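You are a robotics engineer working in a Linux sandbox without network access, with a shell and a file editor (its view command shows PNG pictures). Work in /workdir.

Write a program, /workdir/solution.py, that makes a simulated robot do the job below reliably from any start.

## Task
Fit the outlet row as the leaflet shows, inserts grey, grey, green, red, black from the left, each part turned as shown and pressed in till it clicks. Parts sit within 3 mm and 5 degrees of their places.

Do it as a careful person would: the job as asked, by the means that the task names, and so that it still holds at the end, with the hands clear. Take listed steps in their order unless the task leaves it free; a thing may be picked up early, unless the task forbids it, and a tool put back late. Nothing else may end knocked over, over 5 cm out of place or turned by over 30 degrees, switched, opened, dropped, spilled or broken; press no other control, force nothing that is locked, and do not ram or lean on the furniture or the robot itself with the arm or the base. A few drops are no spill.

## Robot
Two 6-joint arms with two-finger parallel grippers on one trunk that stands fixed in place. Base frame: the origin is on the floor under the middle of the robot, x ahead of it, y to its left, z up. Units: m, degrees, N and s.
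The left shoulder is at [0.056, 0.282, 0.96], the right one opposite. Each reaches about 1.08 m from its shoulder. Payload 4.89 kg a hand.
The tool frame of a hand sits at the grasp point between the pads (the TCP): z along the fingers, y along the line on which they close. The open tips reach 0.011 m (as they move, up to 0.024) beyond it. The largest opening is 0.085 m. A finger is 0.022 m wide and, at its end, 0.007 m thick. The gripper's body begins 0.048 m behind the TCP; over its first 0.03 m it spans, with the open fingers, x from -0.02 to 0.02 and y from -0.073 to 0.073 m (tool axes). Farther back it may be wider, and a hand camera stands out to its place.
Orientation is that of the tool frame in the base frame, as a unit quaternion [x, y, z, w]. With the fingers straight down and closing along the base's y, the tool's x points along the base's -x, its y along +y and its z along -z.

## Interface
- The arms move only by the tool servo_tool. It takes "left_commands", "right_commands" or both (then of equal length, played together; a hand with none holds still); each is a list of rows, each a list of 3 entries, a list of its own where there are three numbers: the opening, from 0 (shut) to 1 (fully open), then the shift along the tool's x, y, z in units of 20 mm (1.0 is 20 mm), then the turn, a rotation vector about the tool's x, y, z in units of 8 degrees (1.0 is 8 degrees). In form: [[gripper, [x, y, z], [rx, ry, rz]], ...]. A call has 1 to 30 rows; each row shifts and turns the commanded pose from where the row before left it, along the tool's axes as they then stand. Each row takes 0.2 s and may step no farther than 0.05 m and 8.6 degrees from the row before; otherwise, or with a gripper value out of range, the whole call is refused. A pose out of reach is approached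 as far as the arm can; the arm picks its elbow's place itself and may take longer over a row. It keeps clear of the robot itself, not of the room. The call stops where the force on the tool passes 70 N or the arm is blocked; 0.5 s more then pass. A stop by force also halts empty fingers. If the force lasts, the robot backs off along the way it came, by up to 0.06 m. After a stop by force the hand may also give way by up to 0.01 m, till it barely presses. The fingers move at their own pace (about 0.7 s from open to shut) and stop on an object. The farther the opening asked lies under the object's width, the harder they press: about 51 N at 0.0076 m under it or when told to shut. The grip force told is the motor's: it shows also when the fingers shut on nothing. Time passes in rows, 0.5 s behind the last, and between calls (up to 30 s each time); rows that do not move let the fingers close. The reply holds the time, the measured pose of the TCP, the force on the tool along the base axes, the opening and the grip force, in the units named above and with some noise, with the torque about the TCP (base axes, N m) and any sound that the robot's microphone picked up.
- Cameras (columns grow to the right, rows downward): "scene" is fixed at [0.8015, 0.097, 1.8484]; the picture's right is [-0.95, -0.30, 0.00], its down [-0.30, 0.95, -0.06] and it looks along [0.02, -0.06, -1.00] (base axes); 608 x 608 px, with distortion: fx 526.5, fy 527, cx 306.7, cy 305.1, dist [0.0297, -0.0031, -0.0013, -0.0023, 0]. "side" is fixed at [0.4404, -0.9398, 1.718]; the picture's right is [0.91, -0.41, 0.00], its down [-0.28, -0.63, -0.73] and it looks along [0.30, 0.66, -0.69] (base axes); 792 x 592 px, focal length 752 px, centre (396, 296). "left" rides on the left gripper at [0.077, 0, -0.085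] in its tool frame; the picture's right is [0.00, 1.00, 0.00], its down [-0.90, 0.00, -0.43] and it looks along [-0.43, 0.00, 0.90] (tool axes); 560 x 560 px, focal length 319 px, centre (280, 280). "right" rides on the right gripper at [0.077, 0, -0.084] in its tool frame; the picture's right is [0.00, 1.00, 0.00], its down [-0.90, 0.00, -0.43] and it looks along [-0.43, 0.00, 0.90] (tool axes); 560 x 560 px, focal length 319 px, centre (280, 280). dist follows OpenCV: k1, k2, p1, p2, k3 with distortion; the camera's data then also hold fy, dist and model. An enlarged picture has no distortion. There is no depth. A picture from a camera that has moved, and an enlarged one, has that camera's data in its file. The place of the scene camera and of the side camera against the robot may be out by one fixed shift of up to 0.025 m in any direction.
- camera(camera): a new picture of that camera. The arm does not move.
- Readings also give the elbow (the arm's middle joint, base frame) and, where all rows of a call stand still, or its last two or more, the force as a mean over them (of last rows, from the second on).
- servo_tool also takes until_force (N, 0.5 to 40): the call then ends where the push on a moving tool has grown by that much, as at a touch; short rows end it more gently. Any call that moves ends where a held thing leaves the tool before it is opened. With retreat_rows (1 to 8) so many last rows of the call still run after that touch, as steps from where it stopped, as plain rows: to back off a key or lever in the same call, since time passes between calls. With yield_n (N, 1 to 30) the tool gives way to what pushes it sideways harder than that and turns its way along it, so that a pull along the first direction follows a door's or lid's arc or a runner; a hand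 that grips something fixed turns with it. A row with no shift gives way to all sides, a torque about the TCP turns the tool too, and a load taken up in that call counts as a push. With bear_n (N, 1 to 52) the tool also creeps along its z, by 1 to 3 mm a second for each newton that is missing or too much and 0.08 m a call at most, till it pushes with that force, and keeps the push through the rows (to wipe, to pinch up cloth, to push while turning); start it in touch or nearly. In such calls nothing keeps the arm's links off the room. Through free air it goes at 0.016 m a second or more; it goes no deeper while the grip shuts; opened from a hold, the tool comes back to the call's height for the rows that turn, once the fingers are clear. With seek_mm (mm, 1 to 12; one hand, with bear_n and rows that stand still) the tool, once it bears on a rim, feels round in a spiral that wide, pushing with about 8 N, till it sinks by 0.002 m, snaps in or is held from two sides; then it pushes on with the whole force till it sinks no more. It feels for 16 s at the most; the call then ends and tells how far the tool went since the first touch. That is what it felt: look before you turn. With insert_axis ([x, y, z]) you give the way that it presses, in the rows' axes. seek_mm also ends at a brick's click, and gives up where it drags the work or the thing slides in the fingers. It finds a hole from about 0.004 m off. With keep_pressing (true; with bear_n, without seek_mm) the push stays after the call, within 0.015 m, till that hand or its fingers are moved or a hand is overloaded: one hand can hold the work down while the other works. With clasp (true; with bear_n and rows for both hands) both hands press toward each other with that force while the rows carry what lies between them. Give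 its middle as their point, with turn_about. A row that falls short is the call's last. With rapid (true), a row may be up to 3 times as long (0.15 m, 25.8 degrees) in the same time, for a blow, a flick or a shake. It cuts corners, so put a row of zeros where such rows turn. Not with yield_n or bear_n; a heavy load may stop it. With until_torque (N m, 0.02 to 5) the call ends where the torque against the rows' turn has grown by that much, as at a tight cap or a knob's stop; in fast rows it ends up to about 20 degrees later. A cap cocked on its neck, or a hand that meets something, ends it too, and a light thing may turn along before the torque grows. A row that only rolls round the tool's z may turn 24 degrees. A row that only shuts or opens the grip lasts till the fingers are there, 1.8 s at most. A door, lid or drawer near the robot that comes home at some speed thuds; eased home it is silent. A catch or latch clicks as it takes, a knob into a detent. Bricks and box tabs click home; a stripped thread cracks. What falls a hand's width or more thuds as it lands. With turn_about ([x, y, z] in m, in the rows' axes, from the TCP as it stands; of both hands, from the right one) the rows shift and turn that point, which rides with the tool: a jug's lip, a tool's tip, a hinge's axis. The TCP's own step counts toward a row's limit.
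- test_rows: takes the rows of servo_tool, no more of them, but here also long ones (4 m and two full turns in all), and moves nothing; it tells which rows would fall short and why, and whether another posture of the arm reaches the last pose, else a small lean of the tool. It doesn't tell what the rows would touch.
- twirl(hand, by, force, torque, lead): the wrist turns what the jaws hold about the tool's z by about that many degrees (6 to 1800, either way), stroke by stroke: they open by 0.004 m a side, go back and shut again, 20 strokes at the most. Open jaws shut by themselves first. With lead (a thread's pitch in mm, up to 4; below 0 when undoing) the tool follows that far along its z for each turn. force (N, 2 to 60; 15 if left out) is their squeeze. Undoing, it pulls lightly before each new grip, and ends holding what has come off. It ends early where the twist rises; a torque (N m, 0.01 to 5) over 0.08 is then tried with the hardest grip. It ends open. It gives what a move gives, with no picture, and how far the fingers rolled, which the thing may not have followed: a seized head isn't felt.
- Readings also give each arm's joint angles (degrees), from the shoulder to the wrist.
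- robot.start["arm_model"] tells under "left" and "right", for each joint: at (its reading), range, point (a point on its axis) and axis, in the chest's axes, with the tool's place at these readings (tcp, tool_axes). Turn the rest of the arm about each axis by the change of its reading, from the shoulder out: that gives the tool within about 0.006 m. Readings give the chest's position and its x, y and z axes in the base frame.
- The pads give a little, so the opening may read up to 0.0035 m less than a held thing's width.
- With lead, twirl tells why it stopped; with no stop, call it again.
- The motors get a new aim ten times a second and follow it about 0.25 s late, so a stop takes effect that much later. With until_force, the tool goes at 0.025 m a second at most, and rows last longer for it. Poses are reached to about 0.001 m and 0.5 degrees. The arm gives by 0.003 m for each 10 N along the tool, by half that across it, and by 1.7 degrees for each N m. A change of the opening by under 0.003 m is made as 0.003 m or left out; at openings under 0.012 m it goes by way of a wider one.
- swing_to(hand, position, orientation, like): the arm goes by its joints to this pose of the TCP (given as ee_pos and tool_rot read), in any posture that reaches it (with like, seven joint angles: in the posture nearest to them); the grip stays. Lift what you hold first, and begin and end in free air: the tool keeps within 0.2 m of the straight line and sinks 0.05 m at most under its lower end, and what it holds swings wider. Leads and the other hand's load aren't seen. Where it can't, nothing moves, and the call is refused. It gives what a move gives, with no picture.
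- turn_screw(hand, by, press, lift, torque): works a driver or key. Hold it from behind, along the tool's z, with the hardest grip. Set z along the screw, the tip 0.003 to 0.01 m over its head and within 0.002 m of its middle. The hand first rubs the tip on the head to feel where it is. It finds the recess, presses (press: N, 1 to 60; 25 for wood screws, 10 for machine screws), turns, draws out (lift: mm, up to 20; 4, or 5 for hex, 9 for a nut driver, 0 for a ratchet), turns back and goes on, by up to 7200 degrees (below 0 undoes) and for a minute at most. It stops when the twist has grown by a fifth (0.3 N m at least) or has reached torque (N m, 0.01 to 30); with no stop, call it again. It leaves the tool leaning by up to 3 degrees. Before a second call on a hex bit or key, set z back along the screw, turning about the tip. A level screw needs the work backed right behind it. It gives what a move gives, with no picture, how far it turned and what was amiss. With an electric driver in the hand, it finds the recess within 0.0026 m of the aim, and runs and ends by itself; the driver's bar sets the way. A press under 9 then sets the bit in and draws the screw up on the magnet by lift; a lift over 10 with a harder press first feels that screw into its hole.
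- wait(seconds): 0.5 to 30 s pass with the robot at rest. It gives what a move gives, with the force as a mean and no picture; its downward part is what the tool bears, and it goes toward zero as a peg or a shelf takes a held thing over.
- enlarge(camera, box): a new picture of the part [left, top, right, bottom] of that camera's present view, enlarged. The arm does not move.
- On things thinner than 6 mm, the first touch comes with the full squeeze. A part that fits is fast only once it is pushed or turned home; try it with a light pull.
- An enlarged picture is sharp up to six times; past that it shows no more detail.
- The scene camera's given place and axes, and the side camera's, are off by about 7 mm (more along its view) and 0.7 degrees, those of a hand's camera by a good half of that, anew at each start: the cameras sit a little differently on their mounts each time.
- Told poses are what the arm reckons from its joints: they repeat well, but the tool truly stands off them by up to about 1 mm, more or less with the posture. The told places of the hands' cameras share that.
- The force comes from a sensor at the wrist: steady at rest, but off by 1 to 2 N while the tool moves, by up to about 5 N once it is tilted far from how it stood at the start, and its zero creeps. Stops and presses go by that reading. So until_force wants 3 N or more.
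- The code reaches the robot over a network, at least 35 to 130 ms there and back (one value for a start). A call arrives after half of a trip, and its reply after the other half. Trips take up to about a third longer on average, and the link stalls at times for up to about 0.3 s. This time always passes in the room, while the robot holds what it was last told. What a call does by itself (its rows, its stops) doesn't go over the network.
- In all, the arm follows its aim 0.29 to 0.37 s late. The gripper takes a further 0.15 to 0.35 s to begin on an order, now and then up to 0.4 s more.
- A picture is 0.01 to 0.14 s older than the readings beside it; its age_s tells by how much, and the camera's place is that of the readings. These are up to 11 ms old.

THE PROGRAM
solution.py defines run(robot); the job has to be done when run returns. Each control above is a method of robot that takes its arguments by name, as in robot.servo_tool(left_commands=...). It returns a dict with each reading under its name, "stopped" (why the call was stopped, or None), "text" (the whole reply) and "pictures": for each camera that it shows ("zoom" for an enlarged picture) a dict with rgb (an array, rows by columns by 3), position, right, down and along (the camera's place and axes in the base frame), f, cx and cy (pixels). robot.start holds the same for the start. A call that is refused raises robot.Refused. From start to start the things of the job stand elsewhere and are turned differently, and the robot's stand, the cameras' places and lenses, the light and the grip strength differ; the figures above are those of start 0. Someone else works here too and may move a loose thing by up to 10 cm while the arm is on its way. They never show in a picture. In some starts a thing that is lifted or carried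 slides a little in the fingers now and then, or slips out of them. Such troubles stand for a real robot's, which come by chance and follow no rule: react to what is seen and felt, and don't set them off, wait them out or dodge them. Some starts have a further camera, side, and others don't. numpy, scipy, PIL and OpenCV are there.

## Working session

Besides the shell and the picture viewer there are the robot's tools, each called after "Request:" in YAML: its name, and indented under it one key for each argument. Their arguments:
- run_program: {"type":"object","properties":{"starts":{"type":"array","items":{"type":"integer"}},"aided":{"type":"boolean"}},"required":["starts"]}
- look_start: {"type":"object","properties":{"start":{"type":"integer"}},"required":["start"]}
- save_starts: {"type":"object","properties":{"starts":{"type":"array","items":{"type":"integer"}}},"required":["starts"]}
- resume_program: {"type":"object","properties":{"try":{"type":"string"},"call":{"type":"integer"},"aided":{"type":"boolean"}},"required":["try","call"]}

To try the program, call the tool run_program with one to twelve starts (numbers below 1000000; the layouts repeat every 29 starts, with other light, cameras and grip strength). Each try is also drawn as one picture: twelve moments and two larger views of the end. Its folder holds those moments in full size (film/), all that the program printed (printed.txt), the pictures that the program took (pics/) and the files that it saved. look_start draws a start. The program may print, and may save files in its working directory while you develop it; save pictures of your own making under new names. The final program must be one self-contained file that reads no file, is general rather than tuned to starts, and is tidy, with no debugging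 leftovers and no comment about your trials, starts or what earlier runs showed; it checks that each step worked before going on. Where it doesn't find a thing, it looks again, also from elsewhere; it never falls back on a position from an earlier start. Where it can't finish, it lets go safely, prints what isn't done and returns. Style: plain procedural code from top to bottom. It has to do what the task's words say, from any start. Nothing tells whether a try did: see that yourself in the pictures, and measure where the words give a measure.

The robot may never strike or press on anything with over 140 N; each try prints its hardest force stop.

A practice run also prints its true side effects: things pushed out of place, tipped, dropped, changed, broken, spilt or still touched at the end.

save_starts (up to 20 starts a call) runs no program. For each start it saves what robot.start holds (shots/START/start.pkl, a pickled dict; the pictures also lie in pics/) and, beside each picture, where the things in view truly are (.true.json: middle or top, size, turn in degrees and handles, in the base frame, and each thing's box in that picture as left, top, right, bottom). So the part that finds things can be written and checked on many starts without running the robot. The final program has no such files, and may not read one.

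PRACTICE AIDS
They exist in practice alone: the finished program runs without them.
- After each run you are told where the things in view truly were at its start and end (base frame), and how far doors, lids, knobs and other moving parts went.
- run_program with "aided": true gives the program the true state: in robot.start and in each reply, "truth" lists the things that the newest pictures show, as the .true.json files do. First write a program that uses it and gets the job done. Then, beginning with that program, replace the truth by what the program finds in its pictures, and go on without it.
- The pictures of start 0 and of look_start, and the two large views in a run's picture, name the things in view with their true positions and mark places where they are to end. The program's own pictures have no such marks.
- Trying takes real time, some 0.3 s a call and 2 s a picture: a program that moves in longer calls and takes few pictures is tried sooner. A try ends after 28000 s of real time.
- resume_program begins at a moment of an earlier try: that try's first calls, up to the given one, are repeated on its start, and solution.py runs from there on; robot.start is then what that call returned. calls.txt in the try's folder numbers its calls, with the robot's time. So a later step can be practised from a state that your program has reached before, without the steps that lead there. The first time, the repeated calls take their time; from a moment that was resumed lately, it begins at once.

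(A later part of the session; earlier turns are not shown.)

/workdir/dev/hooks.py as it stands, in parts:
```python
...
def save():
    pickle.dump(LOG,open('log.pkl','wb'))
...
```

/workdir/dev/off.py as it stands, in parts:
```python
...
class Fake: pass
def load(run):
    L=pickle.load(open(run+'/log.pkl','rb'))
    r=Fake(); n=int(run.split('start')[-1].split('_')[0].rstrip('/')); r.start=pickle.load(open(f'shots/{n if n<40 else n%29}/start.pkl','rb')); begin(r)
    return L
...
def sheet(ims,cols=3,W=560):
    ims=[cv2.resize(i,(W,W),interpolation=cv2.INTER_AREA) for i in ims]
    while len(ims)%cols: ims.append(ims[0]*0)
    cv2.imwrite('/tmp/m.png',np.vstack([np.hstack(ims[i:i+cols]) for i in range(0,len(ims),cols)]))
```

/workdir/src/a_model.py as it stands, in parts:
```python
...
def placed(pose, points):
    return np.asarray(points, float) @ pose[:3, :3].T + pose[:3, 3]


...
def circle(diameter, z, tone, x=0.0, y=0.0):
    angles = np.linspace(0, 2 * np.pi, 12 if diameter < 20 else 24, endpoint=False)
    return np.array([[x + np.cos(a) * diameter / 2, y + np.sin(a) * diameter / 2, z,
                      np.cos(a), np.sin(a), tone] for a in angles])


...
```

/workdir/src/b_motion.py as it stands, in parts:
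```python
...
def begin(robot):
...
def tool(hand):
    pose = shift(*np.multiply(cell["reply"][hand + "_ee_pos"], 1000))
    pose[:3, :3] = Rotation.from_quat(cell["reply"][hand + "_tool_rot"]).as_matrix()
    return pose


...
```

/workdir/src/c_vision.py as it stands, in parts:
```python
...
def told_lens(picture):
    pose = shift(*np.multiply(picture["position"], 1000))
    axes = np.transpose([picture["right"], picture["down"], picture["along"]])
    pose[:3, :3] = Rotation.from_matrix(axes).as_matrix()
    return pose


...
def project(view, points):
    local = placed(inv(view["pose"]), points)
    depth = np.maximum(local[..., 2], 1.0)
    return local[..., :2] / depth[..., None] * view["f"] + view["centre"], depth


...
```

```bash
cd /workdir && cat src/c_vision.py src/d_find.py
```

```text
# ---------------------------------------------------------------- seeing

def told_lens(picture):
    pose = shift(*np.multiply(picture["position"], 1000))
    axes = np.transpose([picture["right"], picture["down"], picture["along"]])
    pose[:3, :3] = Rotation.from_matrix(axes).as_matrix()
    return pose


def view_of(picture, hand):
    told = told_lens(picture)
    view = dict(told=told, pose=told @ cell["mount"][hand], f=picture["f"],
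                centre=np.array([picture["cx"], picture["cy"]]) - 0.5,
                image=cv2.GaussianBlur(picture["rgb"].astype(np.float32), (0, 0), 0.8),
                hidden=np.zeros(picture["rgb"].shape[:2], np.uint8))
    for piece in hand_blocks(opening(hand)):
        hide(view, placed(tool(hand), piece))
    return view


def look(hand):
    return view_of(cell["robot"].camera(camera=hand)["pictures"][hand], hand)


def look_closely(hand, points):
    """An enlarged picture that holds the points."""
    first = cell["robot"].start["pictures"][hand]
    wide = dict(pose=tool(hand) @ cell["lens"][hand] @ cell["mount"][hand],
                f=first["f"], centre=np.array([first["cx"], first["cy"]]))
    pixels, size = project(wide, points)[0], first["rgb"].shape[0]
    half = np.clip(np.ptp(pixels, axis=0).max() / 2 + 12, size / 12, size / 2)
    middle = np.clip((pixels.min(0) + pixels.max(0)) / 2, half, size - half)
    box = [int(round(v)) for v in np.r_[middle - half, middle + half]]
    return view_of(cell["robot"].enlarge(camera=hand, box=box)["pictures"]["zoom"], hand)


def project(view, points):
    local = placed(inv(view["pose"]), points)
    depth = np.maximum(local[..., 2], 1.0)
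    return local[..., :2] / depth[..., None] * view["f"] + view["centre"], depth


def hide(view, corners):
    """Mark what a convex body covers in the picture."""
    hull = cv2.convexHull(np.clip(project(view, corners)[0], -20000, 20000).astype(np.int32))
    cv2.fillConvexPoly(view["hidden"], hull, 1)
    cv2.polylines(view["hidden"], [hull], True, 1, 7)


def sample(image, pixels, border=0):
    pixels = np.atleast_3d(pixels.astype(np.float32)) if pixels.ndim > 2 else pixels.astype(np.float32)[None]
    return cv2.remap(image, pixels, None, cv2.INTER_LINEAR, borderValue=border)


def in_sight(view, points):
    return sample(view["hidden"], project(view, points)[0], 1)[0] == 0


def trace(view, edges, pose, reach):
    """Look for each edge sample within the reach. Gives the samples' places, for each the normal
    of the plane through the lens and the edge found, and which were in sight and which found."""
    points = placed(pose, edges[:, :3])
    outward = edges[:, 3:5] @ pose[:3, :2].T
    pixels, depth = project(view, points)
    along = project(view, points + 0.1 * np.cross(pose[:3, 2], outward))[0] - pixels
    along /= norm(along, axis=1)[:, None] + 1e-9
    across = along[:, ::-1] * [1, -1]
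    across *= np.sign(((project(view, points + 0.1 * outward)[0] - pixels) * across).sum(1))[:, None]
    span = max(2, int(round(reach * view["f"] / np.median(depth))))
    steps = np.arange(-span - 2, span + 3)
    strip = pixels[:, None] + across[:, None] * steps[:, None]
    profile = sum(sample(view["image"], strip + side * along[:, None]) for side in (-1.5, 0, 1.5)) / 3
    change = (profile[:, 2:] - profile[:, :-2]) / 2
    strength = np.where(edges[:, 5:6] * change.sum(2) < 0, 0, norm(change, axis=2))
    middle, before, after = strength[:, 1:-1], strength[:, :-2], strength[:, 2:]
    peaks = np.where((middle >= before) & (middle >= after), middle, 0)
    best = np.arange(len(edges)), (peaks * np.exp(-(steps[2:-2] / span) ** 2)).argmax(1)
    bend = np.minimum(before[best] + after[best] - 2 * middle[best], -1e-6)
    found_at = pixels + across * (steps[2:-2][best[1]] + (before[best] - after[best]) / (2 * bend))[:, None]
    rays = np.c_[(found_at - view["centre"]) / view["f"], np.ones(len(edges))]
    planes = np.cross(rays, np.c_[along, np.zeros(len(edges))]) @ view["pose"][:3, :3].T
    planes /= norm(planes, axis=1)[:, None] + 1e-9
    seen = ~sample(view["hidden"], strip, 1).any(1)
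    return points, planes, seen, seen & (peaks[best] > 2.5 + 0.012 * profile.mean((1, 2)))


def grain(view, pose):
    """The distance from an edge that still counts as lying on it."""
    return 0.25 + 0.6 * norm(pose[:3, 3] - view["pose"][:3, 3]) / view["f"]


def support(view, edges, pose, slack=1.0):
    """The share of the edge samples in sight that the picture bears out."""
    near = slack * grain(view, pose)
    points, planes, seen, found = trace(view, edges, pose, 1.5 * near)
    on_edge = found & (np.abs(((points - view["pose"][:3, 3]) * planes).sum(1)) < near)
    return on_edge.sum() / max(seen.sum(), 0.4 * min(len(edges), 150))


# How far a fit may leave its first guess: in x, y, z, and turning about them.
LYING = (10, 10, 0.05, 0.01, 0.01, 10)
LEVEL = (10, 10, 10, 0.01, 0.01, 10)
FREE = (10, 10, 10, 5, 5, 10)


def fit(view, edges, guess, freedom, reach=3.0):
    """The pose near the guess at which the edges lie on those in the picture."""
    pose, lens = guess, view["pose"][:3, 3]
    near = grain(view, guess)
    stiffness = 1 / np.square(freedom)
    for span in np.geomspace(max(reach, near), near, 6):
        points, planes, _, found = trace(view, edges, pose, span)
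        points, planes = points[found], planes[found]
        gaps = ((points - lens) * planes).sum(1)
        slope = np.c_[planes, np.radians(np.cross(points - pose[:3, 3], planes))]
        slope = np.c_[slope[:, :3] @ pose[:3, :3], slope[:, 3:] @ pose[:3, :3]]
        drift, step = np.r_[offset(guess, pose)], np.zeros(6)
        for scale in span * np.array([1, 0.5, 0.25, 0.2, 0.2]):
            weight = 1 / (scale ** 2 + (gaps + slope @ step) ** 2)
            step = -np.linalg.solve(slope.T @ (slope * weight[:, None]) + np.diag(stiffness),
                                    slope.T @ (weight * gaps) + stiffness * drift)
        pose = pose @ twist(step[:3], step[3:])
    return pose


def propose(view, edges, floor, middle, span, yaws, count, grid=1.5):
    """Likely poses of a flat outline that lies on the floor height within the span round the middle."""
    steps = np.arange(-span, span + grid, grid)
    xs, ys = np.meshgrid(middle[0] + steps, middle[1] + steps)
    pixels = project(view, np.dstack([xs, ys, np.full_like(xs, floor + edges[0, 2])]))[0]
    blur = 0.4 * grid * view["f"] / (view["pose"][2, 3] - floor)
    flat = np.log(sample(cv2.GaussianBlur(view["image"], (0, 0), blur), pixels) + 25)
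    dx, dy = cv2.Sobel(flat, -1, 1, 0, scale=1 / 8), cv2.Sobel(flat, -1, 0, 1, scale=1 / 8)
    field = np.dstack([(dx * dx - dy * dy).sum(2), 2 * (dx * dy).sum(2)])
    field /= norm(field, axis=2, keepdims=True) + 0.003
    field[cv2.dilate(sample(view["hidden"], pixels, 1), np.ones((3, 3))) > 0] = 0
    field = cv2.split(cv2.GaussianBlur(field, (0, 0), 0.7))
    radius = int(norm(edges[:, :2], axis=1).max() / grid) + 2
    scores = []
    for yaw in yaws:
        cells = np.round(placed(turn(z=yaw), edges[:, :3])[:, 1::-1] / grid).astype(int) + radius
        doubled = 2 * (np.arctan2(edges[:, 4], edges[:, 3]) + np.radians(yaw))
        score = 0
        for layer, weights in zip(field, (np.cos(doubled), np.sin(doubled))):
            kernel = np.zeros((2 * radius + 1,) * 2, np.float32)
            np.add.at(kernel, tuple(cells.T), weights / len(edges))
            score = score + cv2.filter2D(layer, -1, kernel, borderType=cv2.BORDER_CONSTANT)
        scores.append(score)
    best, which = np.max(scores, 0), np.argmax(scores, 0)
    poses = []
    for _ in range(count):
        row, column = np.unravel_index(best.argmax(), best.shape)
        poses.append((best[row, column], shift(xs[row, column], ys[row, column], floor) @ turn(z=yaws[which[row, column]])))
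        cv2.circle(best, (int(column), int(row)), max(3, min(radius // 2, 20)), -1, -1)
    return poses


# ---------------------------------------------------------------- finding things

def solve_mount(sightings):
    """How the camera sits on its hand, and where the level panel is, from several looks at it."""
    probes = block((-120, 120), (-55, 55), (PANEL_TOP,))
    first = sightings[0][1]

    def unpack(x):
        return twist(x[:3], x[3:6]), shift(*(first[:3, 3] + x[6:9])) @ turn(z=heading(first) + x[9])

    def misfit(x):
        mount, panel = unpack(x)
        gaps = [placed(view["told"] @ mount @ inv(view["pose"]) @ seen, probes) - placed(panel, probes)
                for view, seen in sightings]
        return np.r_[np.ravel(gaps), x[:3] * 0.1, x[3:6]]

    answer = least_squares(misfit, np.zeros(10), loss="soft_l1", f_scale=0.5)
    return *unpack(answer.x), np.sqrt(np.mean(answer.fun[:-6] ** 2))
```

```bash
cd /workdir && cat dev/hooks.py dev/e4.py dev/off.py; cat /tmp/t1.py /tmp/t2.py; cat dev/showlog.py; cat mont.py
```

```text
# ======== development hooks
import pickle, copy
DBG=open('dbg.txt','w')
def dbg(*a):
    print(*a,file=DBG,flush=True)
LOG=[]; TAG=['']
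_view_of=view_of
def view_of(picture,hand):
    LOG.append(dict(tag=TAG[0],cam=hand,pic=picture,read={k:v for k,v in cell['reply'].items() if k not in('pictures','truth')},mount=cell['mount'][hand].copy()))
    return _view_of(picture,hand)
_servo=servo
VERB=[True]
def servo(hand,poses,**o):
    try:
        return _servo(hand,poses,**o)
    finally:
        r=cell['reply'];m,ro=offset(cell['aim'][hand],tool(hand));A=cell['aim'][hand][:3,:3]
        extra=[l[:200] for l in r['text'].split('\n') if not l.startswith(('left_','right_','chest','time_s','left joints','right joints'))]
        extra=[('TOUCH' if 'as was asked' in l else l) for l in extra]
        if VERB[0] or extra: dbg(f"   {r['time_s']:.1f} {hand[0]} n{len(poses)} p",np.round(tool(hand)[:3,3],1),'e',np.round(A@m,1),np.round(A@ro,1),'F',r[hand+'_ft_force'],'T',r[hand+'_torque'],'w',round(opening(hand),1),r[hand+'_gripper_force'],o if o else '',extra if extra else '')
def save():
    pickle.dump(LOG,open('log.pkl','wb'))
def fmt(p): 
    return f"{np.round(p[:3,3],2)} yaw {heading(p):.2f} tilt {np.round(np.degrees(p[:2,2]),2)}"
def lens_at(point,dist,yaw,tilt):
    return shift(*point)@turn(z=yaw)@turn(y=-tilt)@DOWN@shift(*-(LENS+LENS_AXIS*dist))
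def run(robot):
    begin(robot)
    for h in SIDE: go(h,park_pose(h))
    for h in SIDE:
        s=SIDE[h]
        TAG[0]='survey0'; go(h,shift(740,s*90,1000)@DOWN); look(h)
        for yaw,tilt in((0,-15),(70,10),(0,25),(-70,10),(0,0)):
            p=lens_at((820,s*100,792),250,yaw,tilt)
            if not reachable(h,p): print('unreachable',yaw,tilt); continue
            TAG[0]='cal'; go(h,p); look_closely(h,block((765,875),(s*-20,s*205),(792,)))
        TAG[0]='survey1'; go(h,shift(760,s*330,980)@DOWN); look(h)
        TAG[0]='survey2'; go(h,shift(880,s*330,980)@DOWN); look(h)
        go(h,park_pose(h))
    save()
import pickle,sys,glob,json,time,os
os.chdir('/workdir')
for f in sorted(glob.glob('src/[a-z]_*.py')): exec(compile(open(f).read(),f,'exec'))
class Fake: pass
def load(run):
    L=pickle.load(open(run+'/log.pkl','rb'))
    r=Fake(); n=int(run.split('start')[-1].split('_')[0].rstrip('/')); r.start=pickle.load(open(f'shots/{n if n<40 else n%29}/start.pkl','rb')); begin(r)
    return L
def truth(run):
    n=int(run.split('start')[-1].split('_')[0].rstrip('/'))%29
    return json.load(open(f'shots/{n}/pics/000_scene.true.json'))['things']
def V(l,own=False):
    cell['reply']=l['read']
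    if own: cell['mount'][l['cam']]=l['mount']
    v=view_of(l['pic'],l['cam']); v['rgb']=l['pic']['rgb']; return v
def fmt(p): return f"{np.round(p[:3,3],2)} yaw {heading(p):.2f} tilt {np.round(np.degrees(p[:2,2]),2)}"
def overlay(v,items=(),mask=True):
    im=v['rgb'][...,::-1].copy()
    if mask:
        cs,_=cv2.findContours(v['hidden'],cv2.RETR_LIST,cv2.CHAIN_APPROX_SIMPLE); cv2.drawContours(im,cs,-1,(255,0,255),1)
    for e,p in items:
        for u in project(v,placed(p,e[:,:3]))[0]: cv2.circle(im,tuple(int(round(a*16)) for a in np.clip(u,-999,2000)),16,(0,255,0),-1,cv2.LINE_AA,4)
    return im
def sheet(ims,cols=3,W=560):
    ims=[cv2.resize(i,(W,W),interpolation=cv2.INTER_AREA) for i in ims]
    while len(ims)%cols: ims.append(ims[0]*0)
    cv2.imwrite('/tmp/m.png',np.vstack([np.hstack(ims[i:i+cols]) for i in range(0,len(ims),cols)]))
exec(open('/workdir/dev/off.py').read())
ims=[];out={}
for run in sorted(glob.glob('runs/007*')):
    L=load(run)
    for h in SIDE:
        ls=[l for l in L if l['cam']==h]
        v=V(ls[0]);t=time.time()
        c=[propose(v,OUTLINE['panel'],z,(820,0),330,np.arange(-110,-69,2),1,3)[0] for z in (700,720,740,760,780)]
        sc,p=max(c,key=lambda a:a[0])
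        p=fit(v,OUTLINE['panel'],p,LEVEL,8)
        print(run,h,np.round([a[0] for a in c],2),fmt(p),round(support(v,OUTLINE['panel'],p),2),round(time.time()-t,1))
        S=[]
        for l in ls[1:5]:
            v=V(l);g=propose(v,OUTLINE['panel'],p[2,3],p[:3,3],240,[heading(p)],1)[0][1]
            q=fit(v,OUTLINE['panel'],fit(v,OUTLINE['panel'],g,LEVEL,6),FREE,1.5);S.append((v,q))
        m,pan,rms=solve_mount(S);cell['mount'][h]=m;out[run,h]=(m,pan)
        print('     ',[round(support(v,OUTLINE['panel'],q),2) for v,q in S],np.round(np.r_[offset(np.eye(4),m)],2),fmt(pan),round(rms,2))
        if run.endswith('t23'): ims+=[overlay(V(l),[(OUTLINE['panel'],pan)]) for l in (ls[0],ls[1],ls[5])]
sheet(ims);pickle.dump(out,open('/tmp/cal.pkl','wb'))
exec(open('/workdir/dev/off.py').read())
cal=pickle.load(open('/tmp/cal.pkl','rb'))
SP={'box':rectangle(63,63,44,0)[:,:3],'insert':rectangle(24,36,36.6,0)[:,:3],'cover':rectangle(47,47,13.3,0)[:,:3],'jack':np.array([[x,y,16.2] for x in(-4,0,4) for y in(-6.5,6.5)])}
rows=[]
for run in sorted(glob.glob('runs/007*')):
    L=load(run);T=truth(run)
    for h in SIDE:
        m,pan=cal[run,h];cell['mount'][h]=m
        for l in L:
            if l['cam']!=h or 'survey' not in l['tag']:continue
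            v=V(l);t=time.time()
            ref=np.median(v['image'][v['hidden']==0],axis=0)
            g=np.array([[x,y,pan[2,3]] for x in range(660,1000,10) for y in range(-450,450,10)]);g=g[in_sight(v,g)]
            ref=np.median(sample(v['image'],project(v,g)[0])[0],axis=0)
            for kind in('box','insert','cover','jack'):
                mid=v['pose'][:3,3]+[100,0,0]
                for sc,p in propose(v,OUTLINE[kind],pan[2,3],mid,280,np.arange(0,180,10) if kind=='jack' else np.arange(0,90,5),12):
                    p=fit(v,OUTLINE[kind],p,LYING,3);su=support(v,OUTLINE[kind],p,1.3)
                    d,tt=min(((np.hypot(t['centre'][0]*1000-p[0,3],t['centre'][1]*1000-p[1,3]),t['name']) for t in T if kind in t['name']))
                    pts=placed(p,SP[kind]);c=np.median(sample(v['image'],project(v,pts)[0])[0],axis=0)
                    lc=np.log((c+8)/(ref+8))
                    rows.append((run[-7:],h,l['tag'],kind,tt if d<4 else None,d,sc,su,in_sight(v,placed(p,OUTLINE[kind][:,:3])).mean(),lc[0]-lc[1],lc[2]-lc[1],lc[1],np.round(p[:2,3])))
pickle.dump(rows,open('/tmp/rows.pkl','wb'))
for kind in('box','insert','cover','jack'):
    for name in sorted(set(r[4] for r in rows if r[3]==kind and r[4])):
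        a=np.array([r[5:12] for r in rows if r[4]==name and r[8]>.9]);print(name,len(a),'d sc su vis r-g b-g g');print('   min',np.round(a.min(0),2),'\n   max',np.round(a.max(0),2))
    b=sorted([r for r in rows if r[3]==kind and not r[4] and not(kind=='cover' and r[12][1]<-250 and r[11]>0)],key=lambda r:-r[7])
    for r in b[:7]:print('   false',r[0],r[1][0],r[2][-1],np.round(r[5:12],2),r[12])
import sys,pickle,numpy as np
from PIL import Image,ImageDraw
L=pickle.load(open(sys.argv[1]+'/log.pkl','rb'))
cols=int(sys.argv[2]);W=int(sys.argv[3])
idx=[int(a) for a in sys.argv[4:]]
if not idx: print([(i,l['tag']) for i,l in enumerate(L)]); sys.exit()
im=Image.new('RGB',(W*cols,W*((len(idx)+cols-1)//cols)))
for k,i in enumerate(idx):
    a=Image.fromarray(L[i]['pic']['rgb']).resize((W,W),Image.LANCZOS); ImageDraw.Draw(a).text((3,3),f"{i} {L[i]['tag']}",fill=(255,255,0))
    im.paste(a,((k%cols)*W,(k//cols)*W))
im.save('/tmp/m.png')
import sys
from PIL import Image
def mont(files,out,cols=3,W=608):
    rows=(len(files)+cols-1)//cols
    im=Image.new('RGB',(W*cols,W*rows))
    for i,f in enumerate(files):
        a=Image.open(f).convert('RGB'); s=W/max(a.size)
        im.paste(a.resize((int(a.size[0]*s),int(a.size[1]*s)),Image.LANCZOS),((i%cols)*W,(i//cols)*W))
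    im.save(out)
if __name__=='__main__':
    mont(sys.argv[4:],sys.argv[1],int(sys.argv[2]),int(sys.argv[3]))
```

View /workdir/start0/pics/000_scene.png

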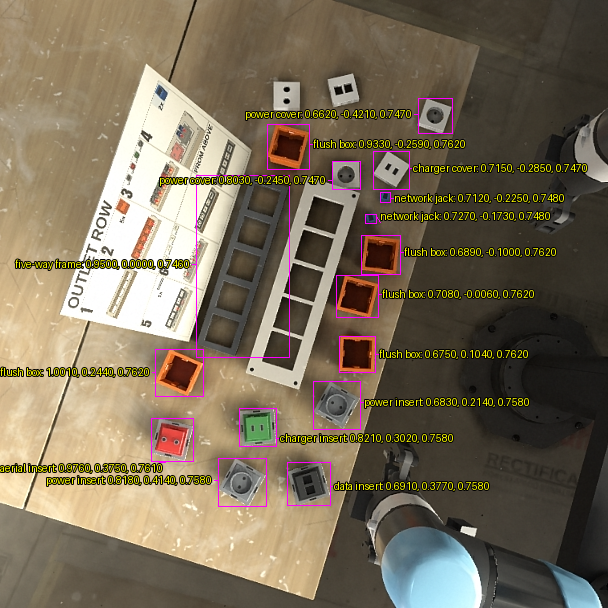

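```bash
cd /workdir && python dev/showlog.py runs/007_start1 3 560 && python dev/showlog.py runs/007_start1 3 560 0 6 7 8 14 15; ls runs/007_start1; python -c "
import json
T=json.load(open('shots/1/pics/000_scene.true.json'))
for t in T['things']: print({k:v for k,v in t.items() if k!='box'})
print([k for k in T])"
```

```text
[(0, 'survey0'), (1, 'cal'), (2, 'cal'), (3, 'cal'), (4, 'cal'), (5, 'survey1'), (6, 'survey2'), (7, 'survey0'), (8, 'cal'), (9, 'cal'), (10, 'cal'), (11, 'cal'), (12, 'survey1'), (13, 'survey2')]
calls.txt
film
film.png
log.pkl
pics
printed.txt
solution.py
{'name': 'flush box', 'centre': [0.925, 0.272, 0.762], 'size': [0.069, 0.069, 0.044], 'yaw': -86.0, 'tilt': 0, 'foot_top_z': [0.74, 0.784]}
{'name': 'flush box', 'centre': [0.678, 0.101, 0.762], 'size': [0.069, 0.069, 0.044], 'yaw': -95.0, 'tilt': 0, 'foot_top_z': [0.74, 0.784]}
{'name': 'flush box', 'centre': [0.701, 0.003, 0.762], 'size': [0.069, 0.069, 0.044], 'yaw': -97.0, 'tilt': 0, 'foot_top_z': [0.74, 0.784]}
{'name': 'flush box', 'centre': [0.688, -0.114, 0.762], 'size': [0.069, 0.069, 0.044], 'yaw': -96.0, 'tilt': 0, 'foot_top_z': [0.74, 0.784]}
{'name': 'flush box', 'centre': [0.948, -0.258, 0.762], 'size': [0.069, 0.069, 0.044], 'yaw': -70.0, 'tilt': 0, 'foot_top_z': [0.74, 0.784]}
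{'name': 'power insert', 'centre': [0.723, 0.255, 0.758], 'size': [0.069, 0.069, 0.037], 'yaw': -27.0, 'tilt': 0, 'foot_top_z': [0.74, 0.777]}
{'name': 'power insert', 'centre': [0.863, 0.371, 0.758], 'size': [0.069, 0.069, 0.037], 'yaw': -98.0, 'tilt': 0, 'foot_top_z': [0.74, 0.777]}
{'name': 'charger insert', 'centre': [0.825, 0.28, 0.758], 'size': [0.069, 0.069, 0.037], 'yaw': -94.0, 'tilt': 0, 'foot_top_z': [0.74, 0.777]}
{'name': 'aerial insert', 'centre': [0.966, 0.4, 0.761], 'size': [0.069, 0.069, 0.042], 'yaw': 27.0, 'tilt': 0, 'foot_top_z': [0.74, 0.782]}
{'name': 'data insert', 'centre': [0.707, 0.422, 0.758], 'size': [0.069, 0.069, 0.037], 'yaw': -87.0, 'tilt': 0, 'foot_top_z': [0.74, 0.777]}
{'name': 'network jack', 'centre': [0.671, -0.185, 0.748], 'size': [0.015, 0.017, 0.016], 'yaw': -104.0, 'tilt': 0, 'foot_top_z': [0.74, 0.756]}
{'name': 'network jack', 'centre': [0.732, -0.22, 0.748], 'size': [0.015, 0.017, 0.016], 'yaw': -108.0, 'tilt': 0, 'foot_top_z': [0.74, 0.756]}
{'name': 'five-way frame', 'centre': [0.939, -0.009, 0.746], 'size': [0.367, 0.083, 0.013], 'yaw': -88.0, 'tilt': 0, 'foot_top_z': [0.74, 0.753]}
{'name': 'power cover', 'centre': [0.696, -0.416, 0.747], 'size': [0.055, 0.055, 0.014], 'yaw': -83.0, 'tilt': 0, 'foot_top_z': [0.74, 0.753]}
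{'name': 'power cover', 'centre': [0.82, -0.248, 0.747], 'size': [0.055, 0.055, 0.014], 'yaw': -14.0, 'tilt': 0, 'foot_top_z': [0.74, 0.753]}
{'name': 'charger cover', 'centre': [0.722, -0.282, 0.747], 'size': [0.055, 0.055, 0.014], 'yaw': -87.0, 'tilt': 0, 'foot_top_z': [0.74, 0.753]}
['time_s', 'things']Traceback (most recent call last):
  File "/workdir/dev/showlog.py", line 9, in <module>
    a=Image.fromarray(L[i]['pic']['rgb']).resize((W,W),Image.LANCZOS); ImageDraw.Draw(a).text((3,3),f"{i} {L[i]['tag']}",fill=(255,255,0))
                      ~^^^
IndexError: list index out of range
```

View /tmp/m.png

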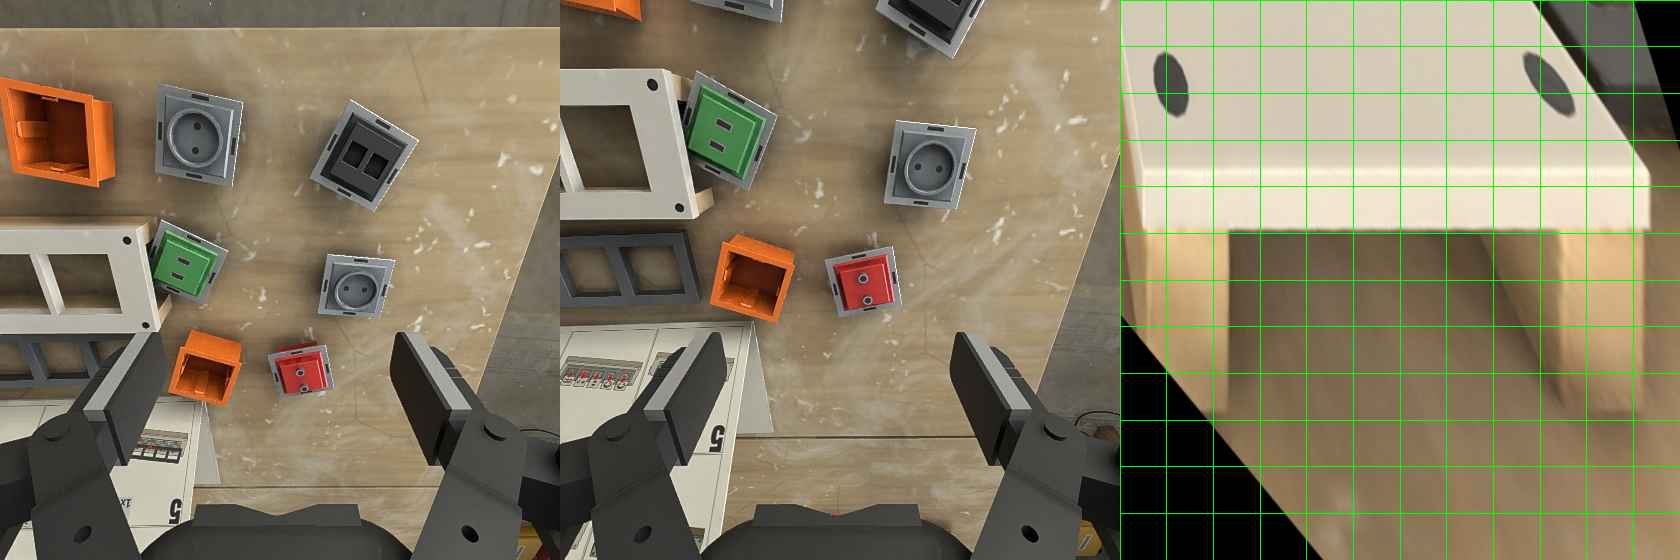

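```bash
cd /workdir && python dev/showlog.py runs/007_start1 3 560 0 5 6 7 12 13; cat runs/007_start1/calls.txt | head -8 | cut -c1-200; cat runs/007_start1/printed.txt | head
```

```text
1 2.1 s servo_tool
2 4.2 s servo_tool
3 7.4 s servo_tool
4 7.5 s camera
5 10.3 s servo_tool
6 10.4 s enlarge
7 13.5 s servo_tool
8 13.5 s enlarge
   2.1 l n7 p [ 519.8  430.7 1000.6] e [-0.2  0.7  0.6] [0. 0. 0.] F [0.1, -0.2, -0.3] T [0.02, 0.02, 0.01] w 85.1 0.2  
   4.2 r n7 p [ 520.  -429.3 1000.5] e [-0.   0.7  0.5] [0.1 0.  0. ] F [0.0, 0.3, 0.3] T [-0.04, 0.01, 0.01] w 85.1 0.0  
   7.4 l n12 p [740.   90.  999.9] e [ 0.   0.  -0.1] [ 0.   0.  -0.1] F [-0.9, 1.4, -0.6] T [-0.19, -0.11, 0.01] w 85.1 0.1  
unreachable 0 -15
   10.3 l n11 p [801.2  49.1 925.2] e [-0.2  0.3 -0.1] [ 0.1 -0.2  0. ] F [-0.4, 0.1, -0.2] T [0.01, -0.07, 0.0] w 85.1 0.0  
   13.5 l n12 p [732.9 100.5 907.4] e [0.  0.5 0.7] [ 0.  -0.3 -0.1] F [0.2, 0.6, -0.4] T [-0.06, -0.02, -0.04] w 85.1 0.0  
   16.6 l n12 p [801.3 151.8 925.2] e [-0.1  0.6 -0.1] [ 0.1  0.1 -0.1] F [-0.7, 0.7, -0.4] T [-0.11, -0.1, 0.02] w 85.1 0.0  
   19.6 l n11 p [789.8 100.3 933.6] e [0.3 0.3 0.8] [0.1 0.  0.1] F [-0.6, 0.4, -0.6] T [-0.07, -0.07, 0.01] w 85.1 0.1  
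   21.7 l n7 p [760.1 330.5 980.5] e [0.1 0.5 0.5] [-0.  0.  0.] F [-0.1, 0.2, -0.4] T [-0.01, -0.01, 0.0] w 85.1 0.0  
   23.2 l n4 p [879.9 330.1 979.9] e [-0.1  0.1 -0.1] [0.1 0.1 0. ] F [-1.3, 1.6, -0.5] T [-0.23, -0.18, 0.01] w 85.1 0.1  
```

View /tmp/m.png

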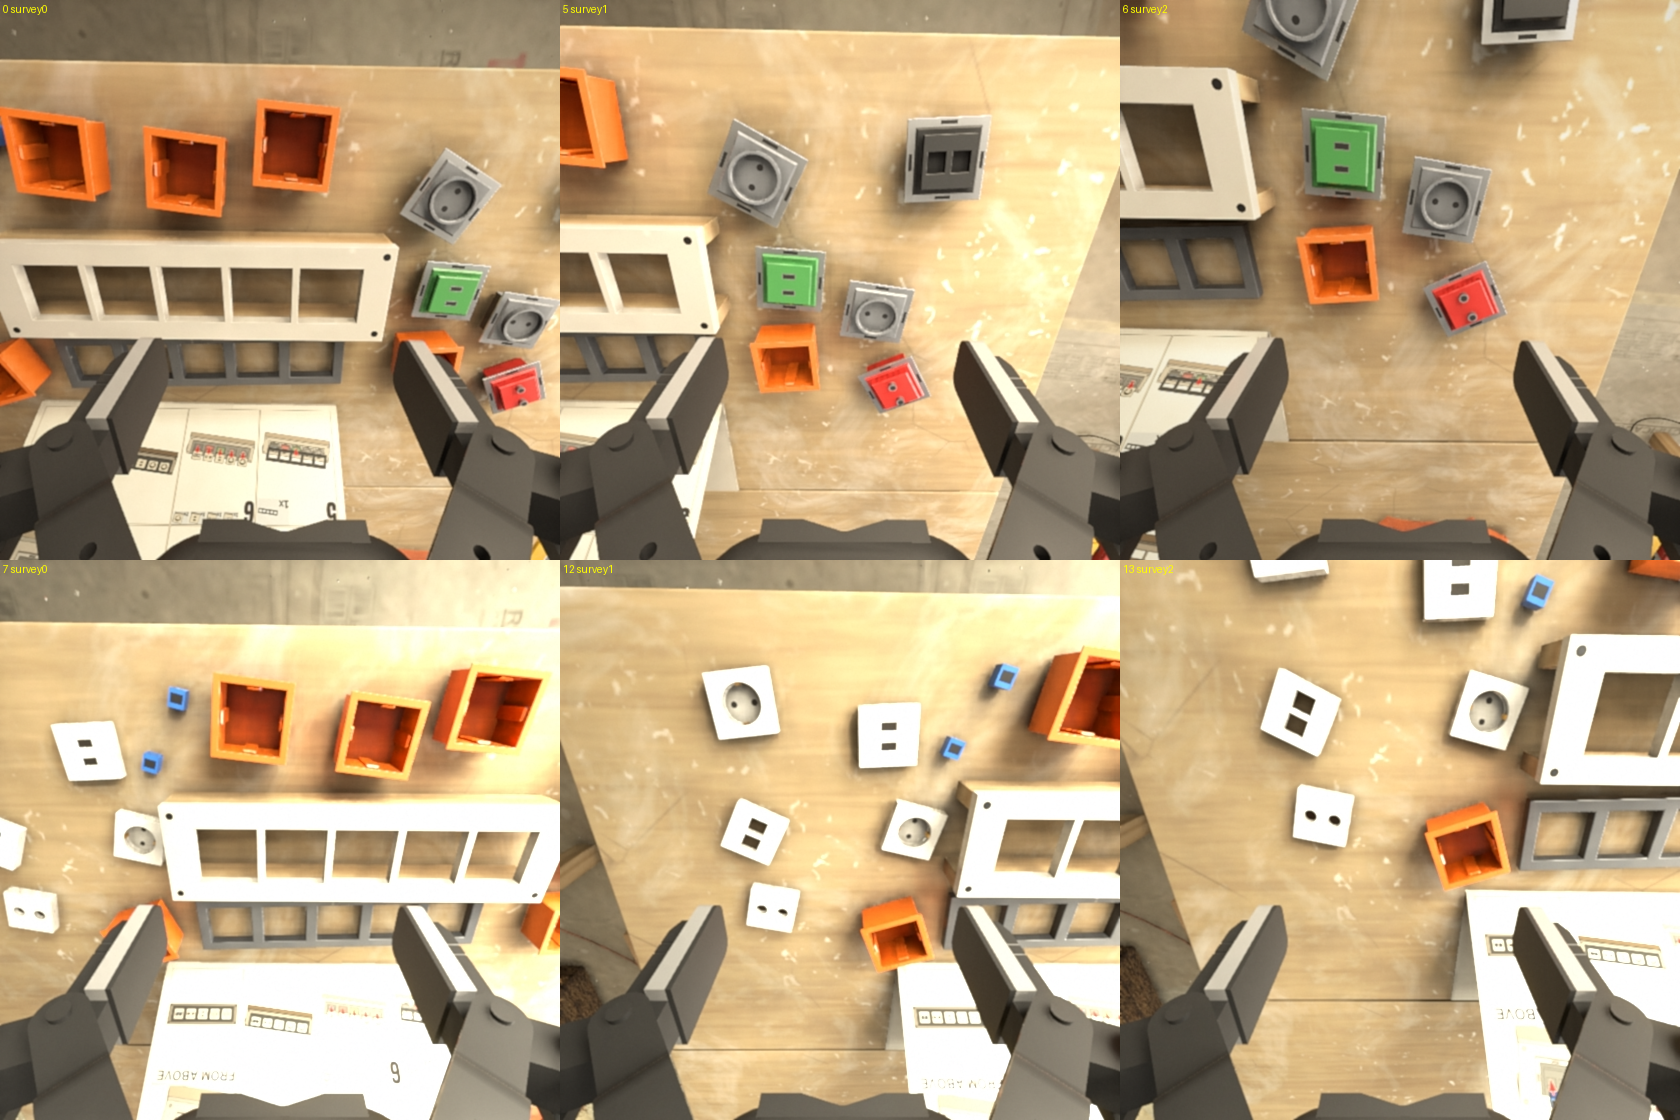

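```bash
cd /workdir && python -c "
from PIL import Image
import pickle,numpy as np
s=pickle.load(open('shots/0/start.pkl','rb'))
print(s['arm_model']['left']['range'])
a=Image.fromarray(s['pictures']['side']['rgb'])
a.resize((1188,888),Image.LANCZOS).save('/tmp/m.png')"
```

```text
[[-170.0, 170.0], [-95.0, 112.0], [0.0, 0.0], [2.0, 164.0], [-66.0, 273.0], [-170.0, 170.0], [-175.0, 175.0]]
```

View /tmp/m.png

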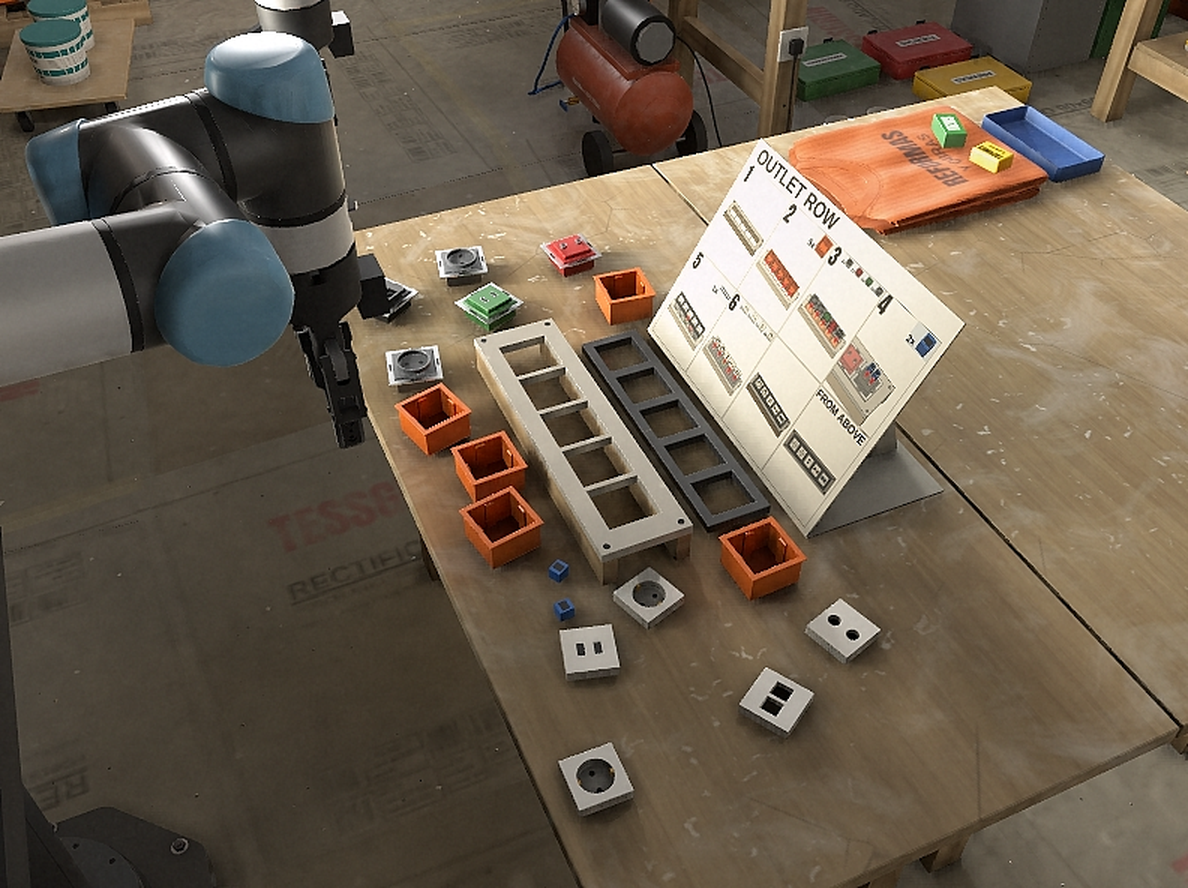

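```bash
cd /workdir && cat > /tmp/c.py <<'E'
exec(open('/workdir/dev/off.py').read())
ims=[]
for n in (0,1,2,3,4,5,6,7):
    s=pickle.load(open(f'shots/{n}/start.pkl','rb'))
    r=Fake(); r.start=s; begin(r)
    for cam in ('side',):
        if cam not in s['pictures']: continue
        p=s['pictures'][cam]; v=dict(pose=told_lens(p),f=p['f'],centre=np.array([p['cx'],p['cy']]))
        im=cv2.resize(p['rgb'][...,::-1],None,fx=3,fy=3,interpolation=cv2.INTER_CUBIC)
        im=np.clip(255*(im/255.)**0.55,0,255).astype(np.uint8)
        u=project(v,placed(tool('right'),[[0,0,0],[77,0,-85],[0,0,-85],[-60,0,-100]]))[0]*3
        for a in u: cv2.circle(im,tuple(int(b) for b in a),4,(0,255,0),-1)
        c=u[2].astype(int); x0=max(0,c[0]-280);y0=max(0,c[1]-280)
        ims.append(im[y0:y0+560,x0:x0+560])
sheet(ims[:3],3)
E
python /tmp/c.py
```

```text
(no output)
```

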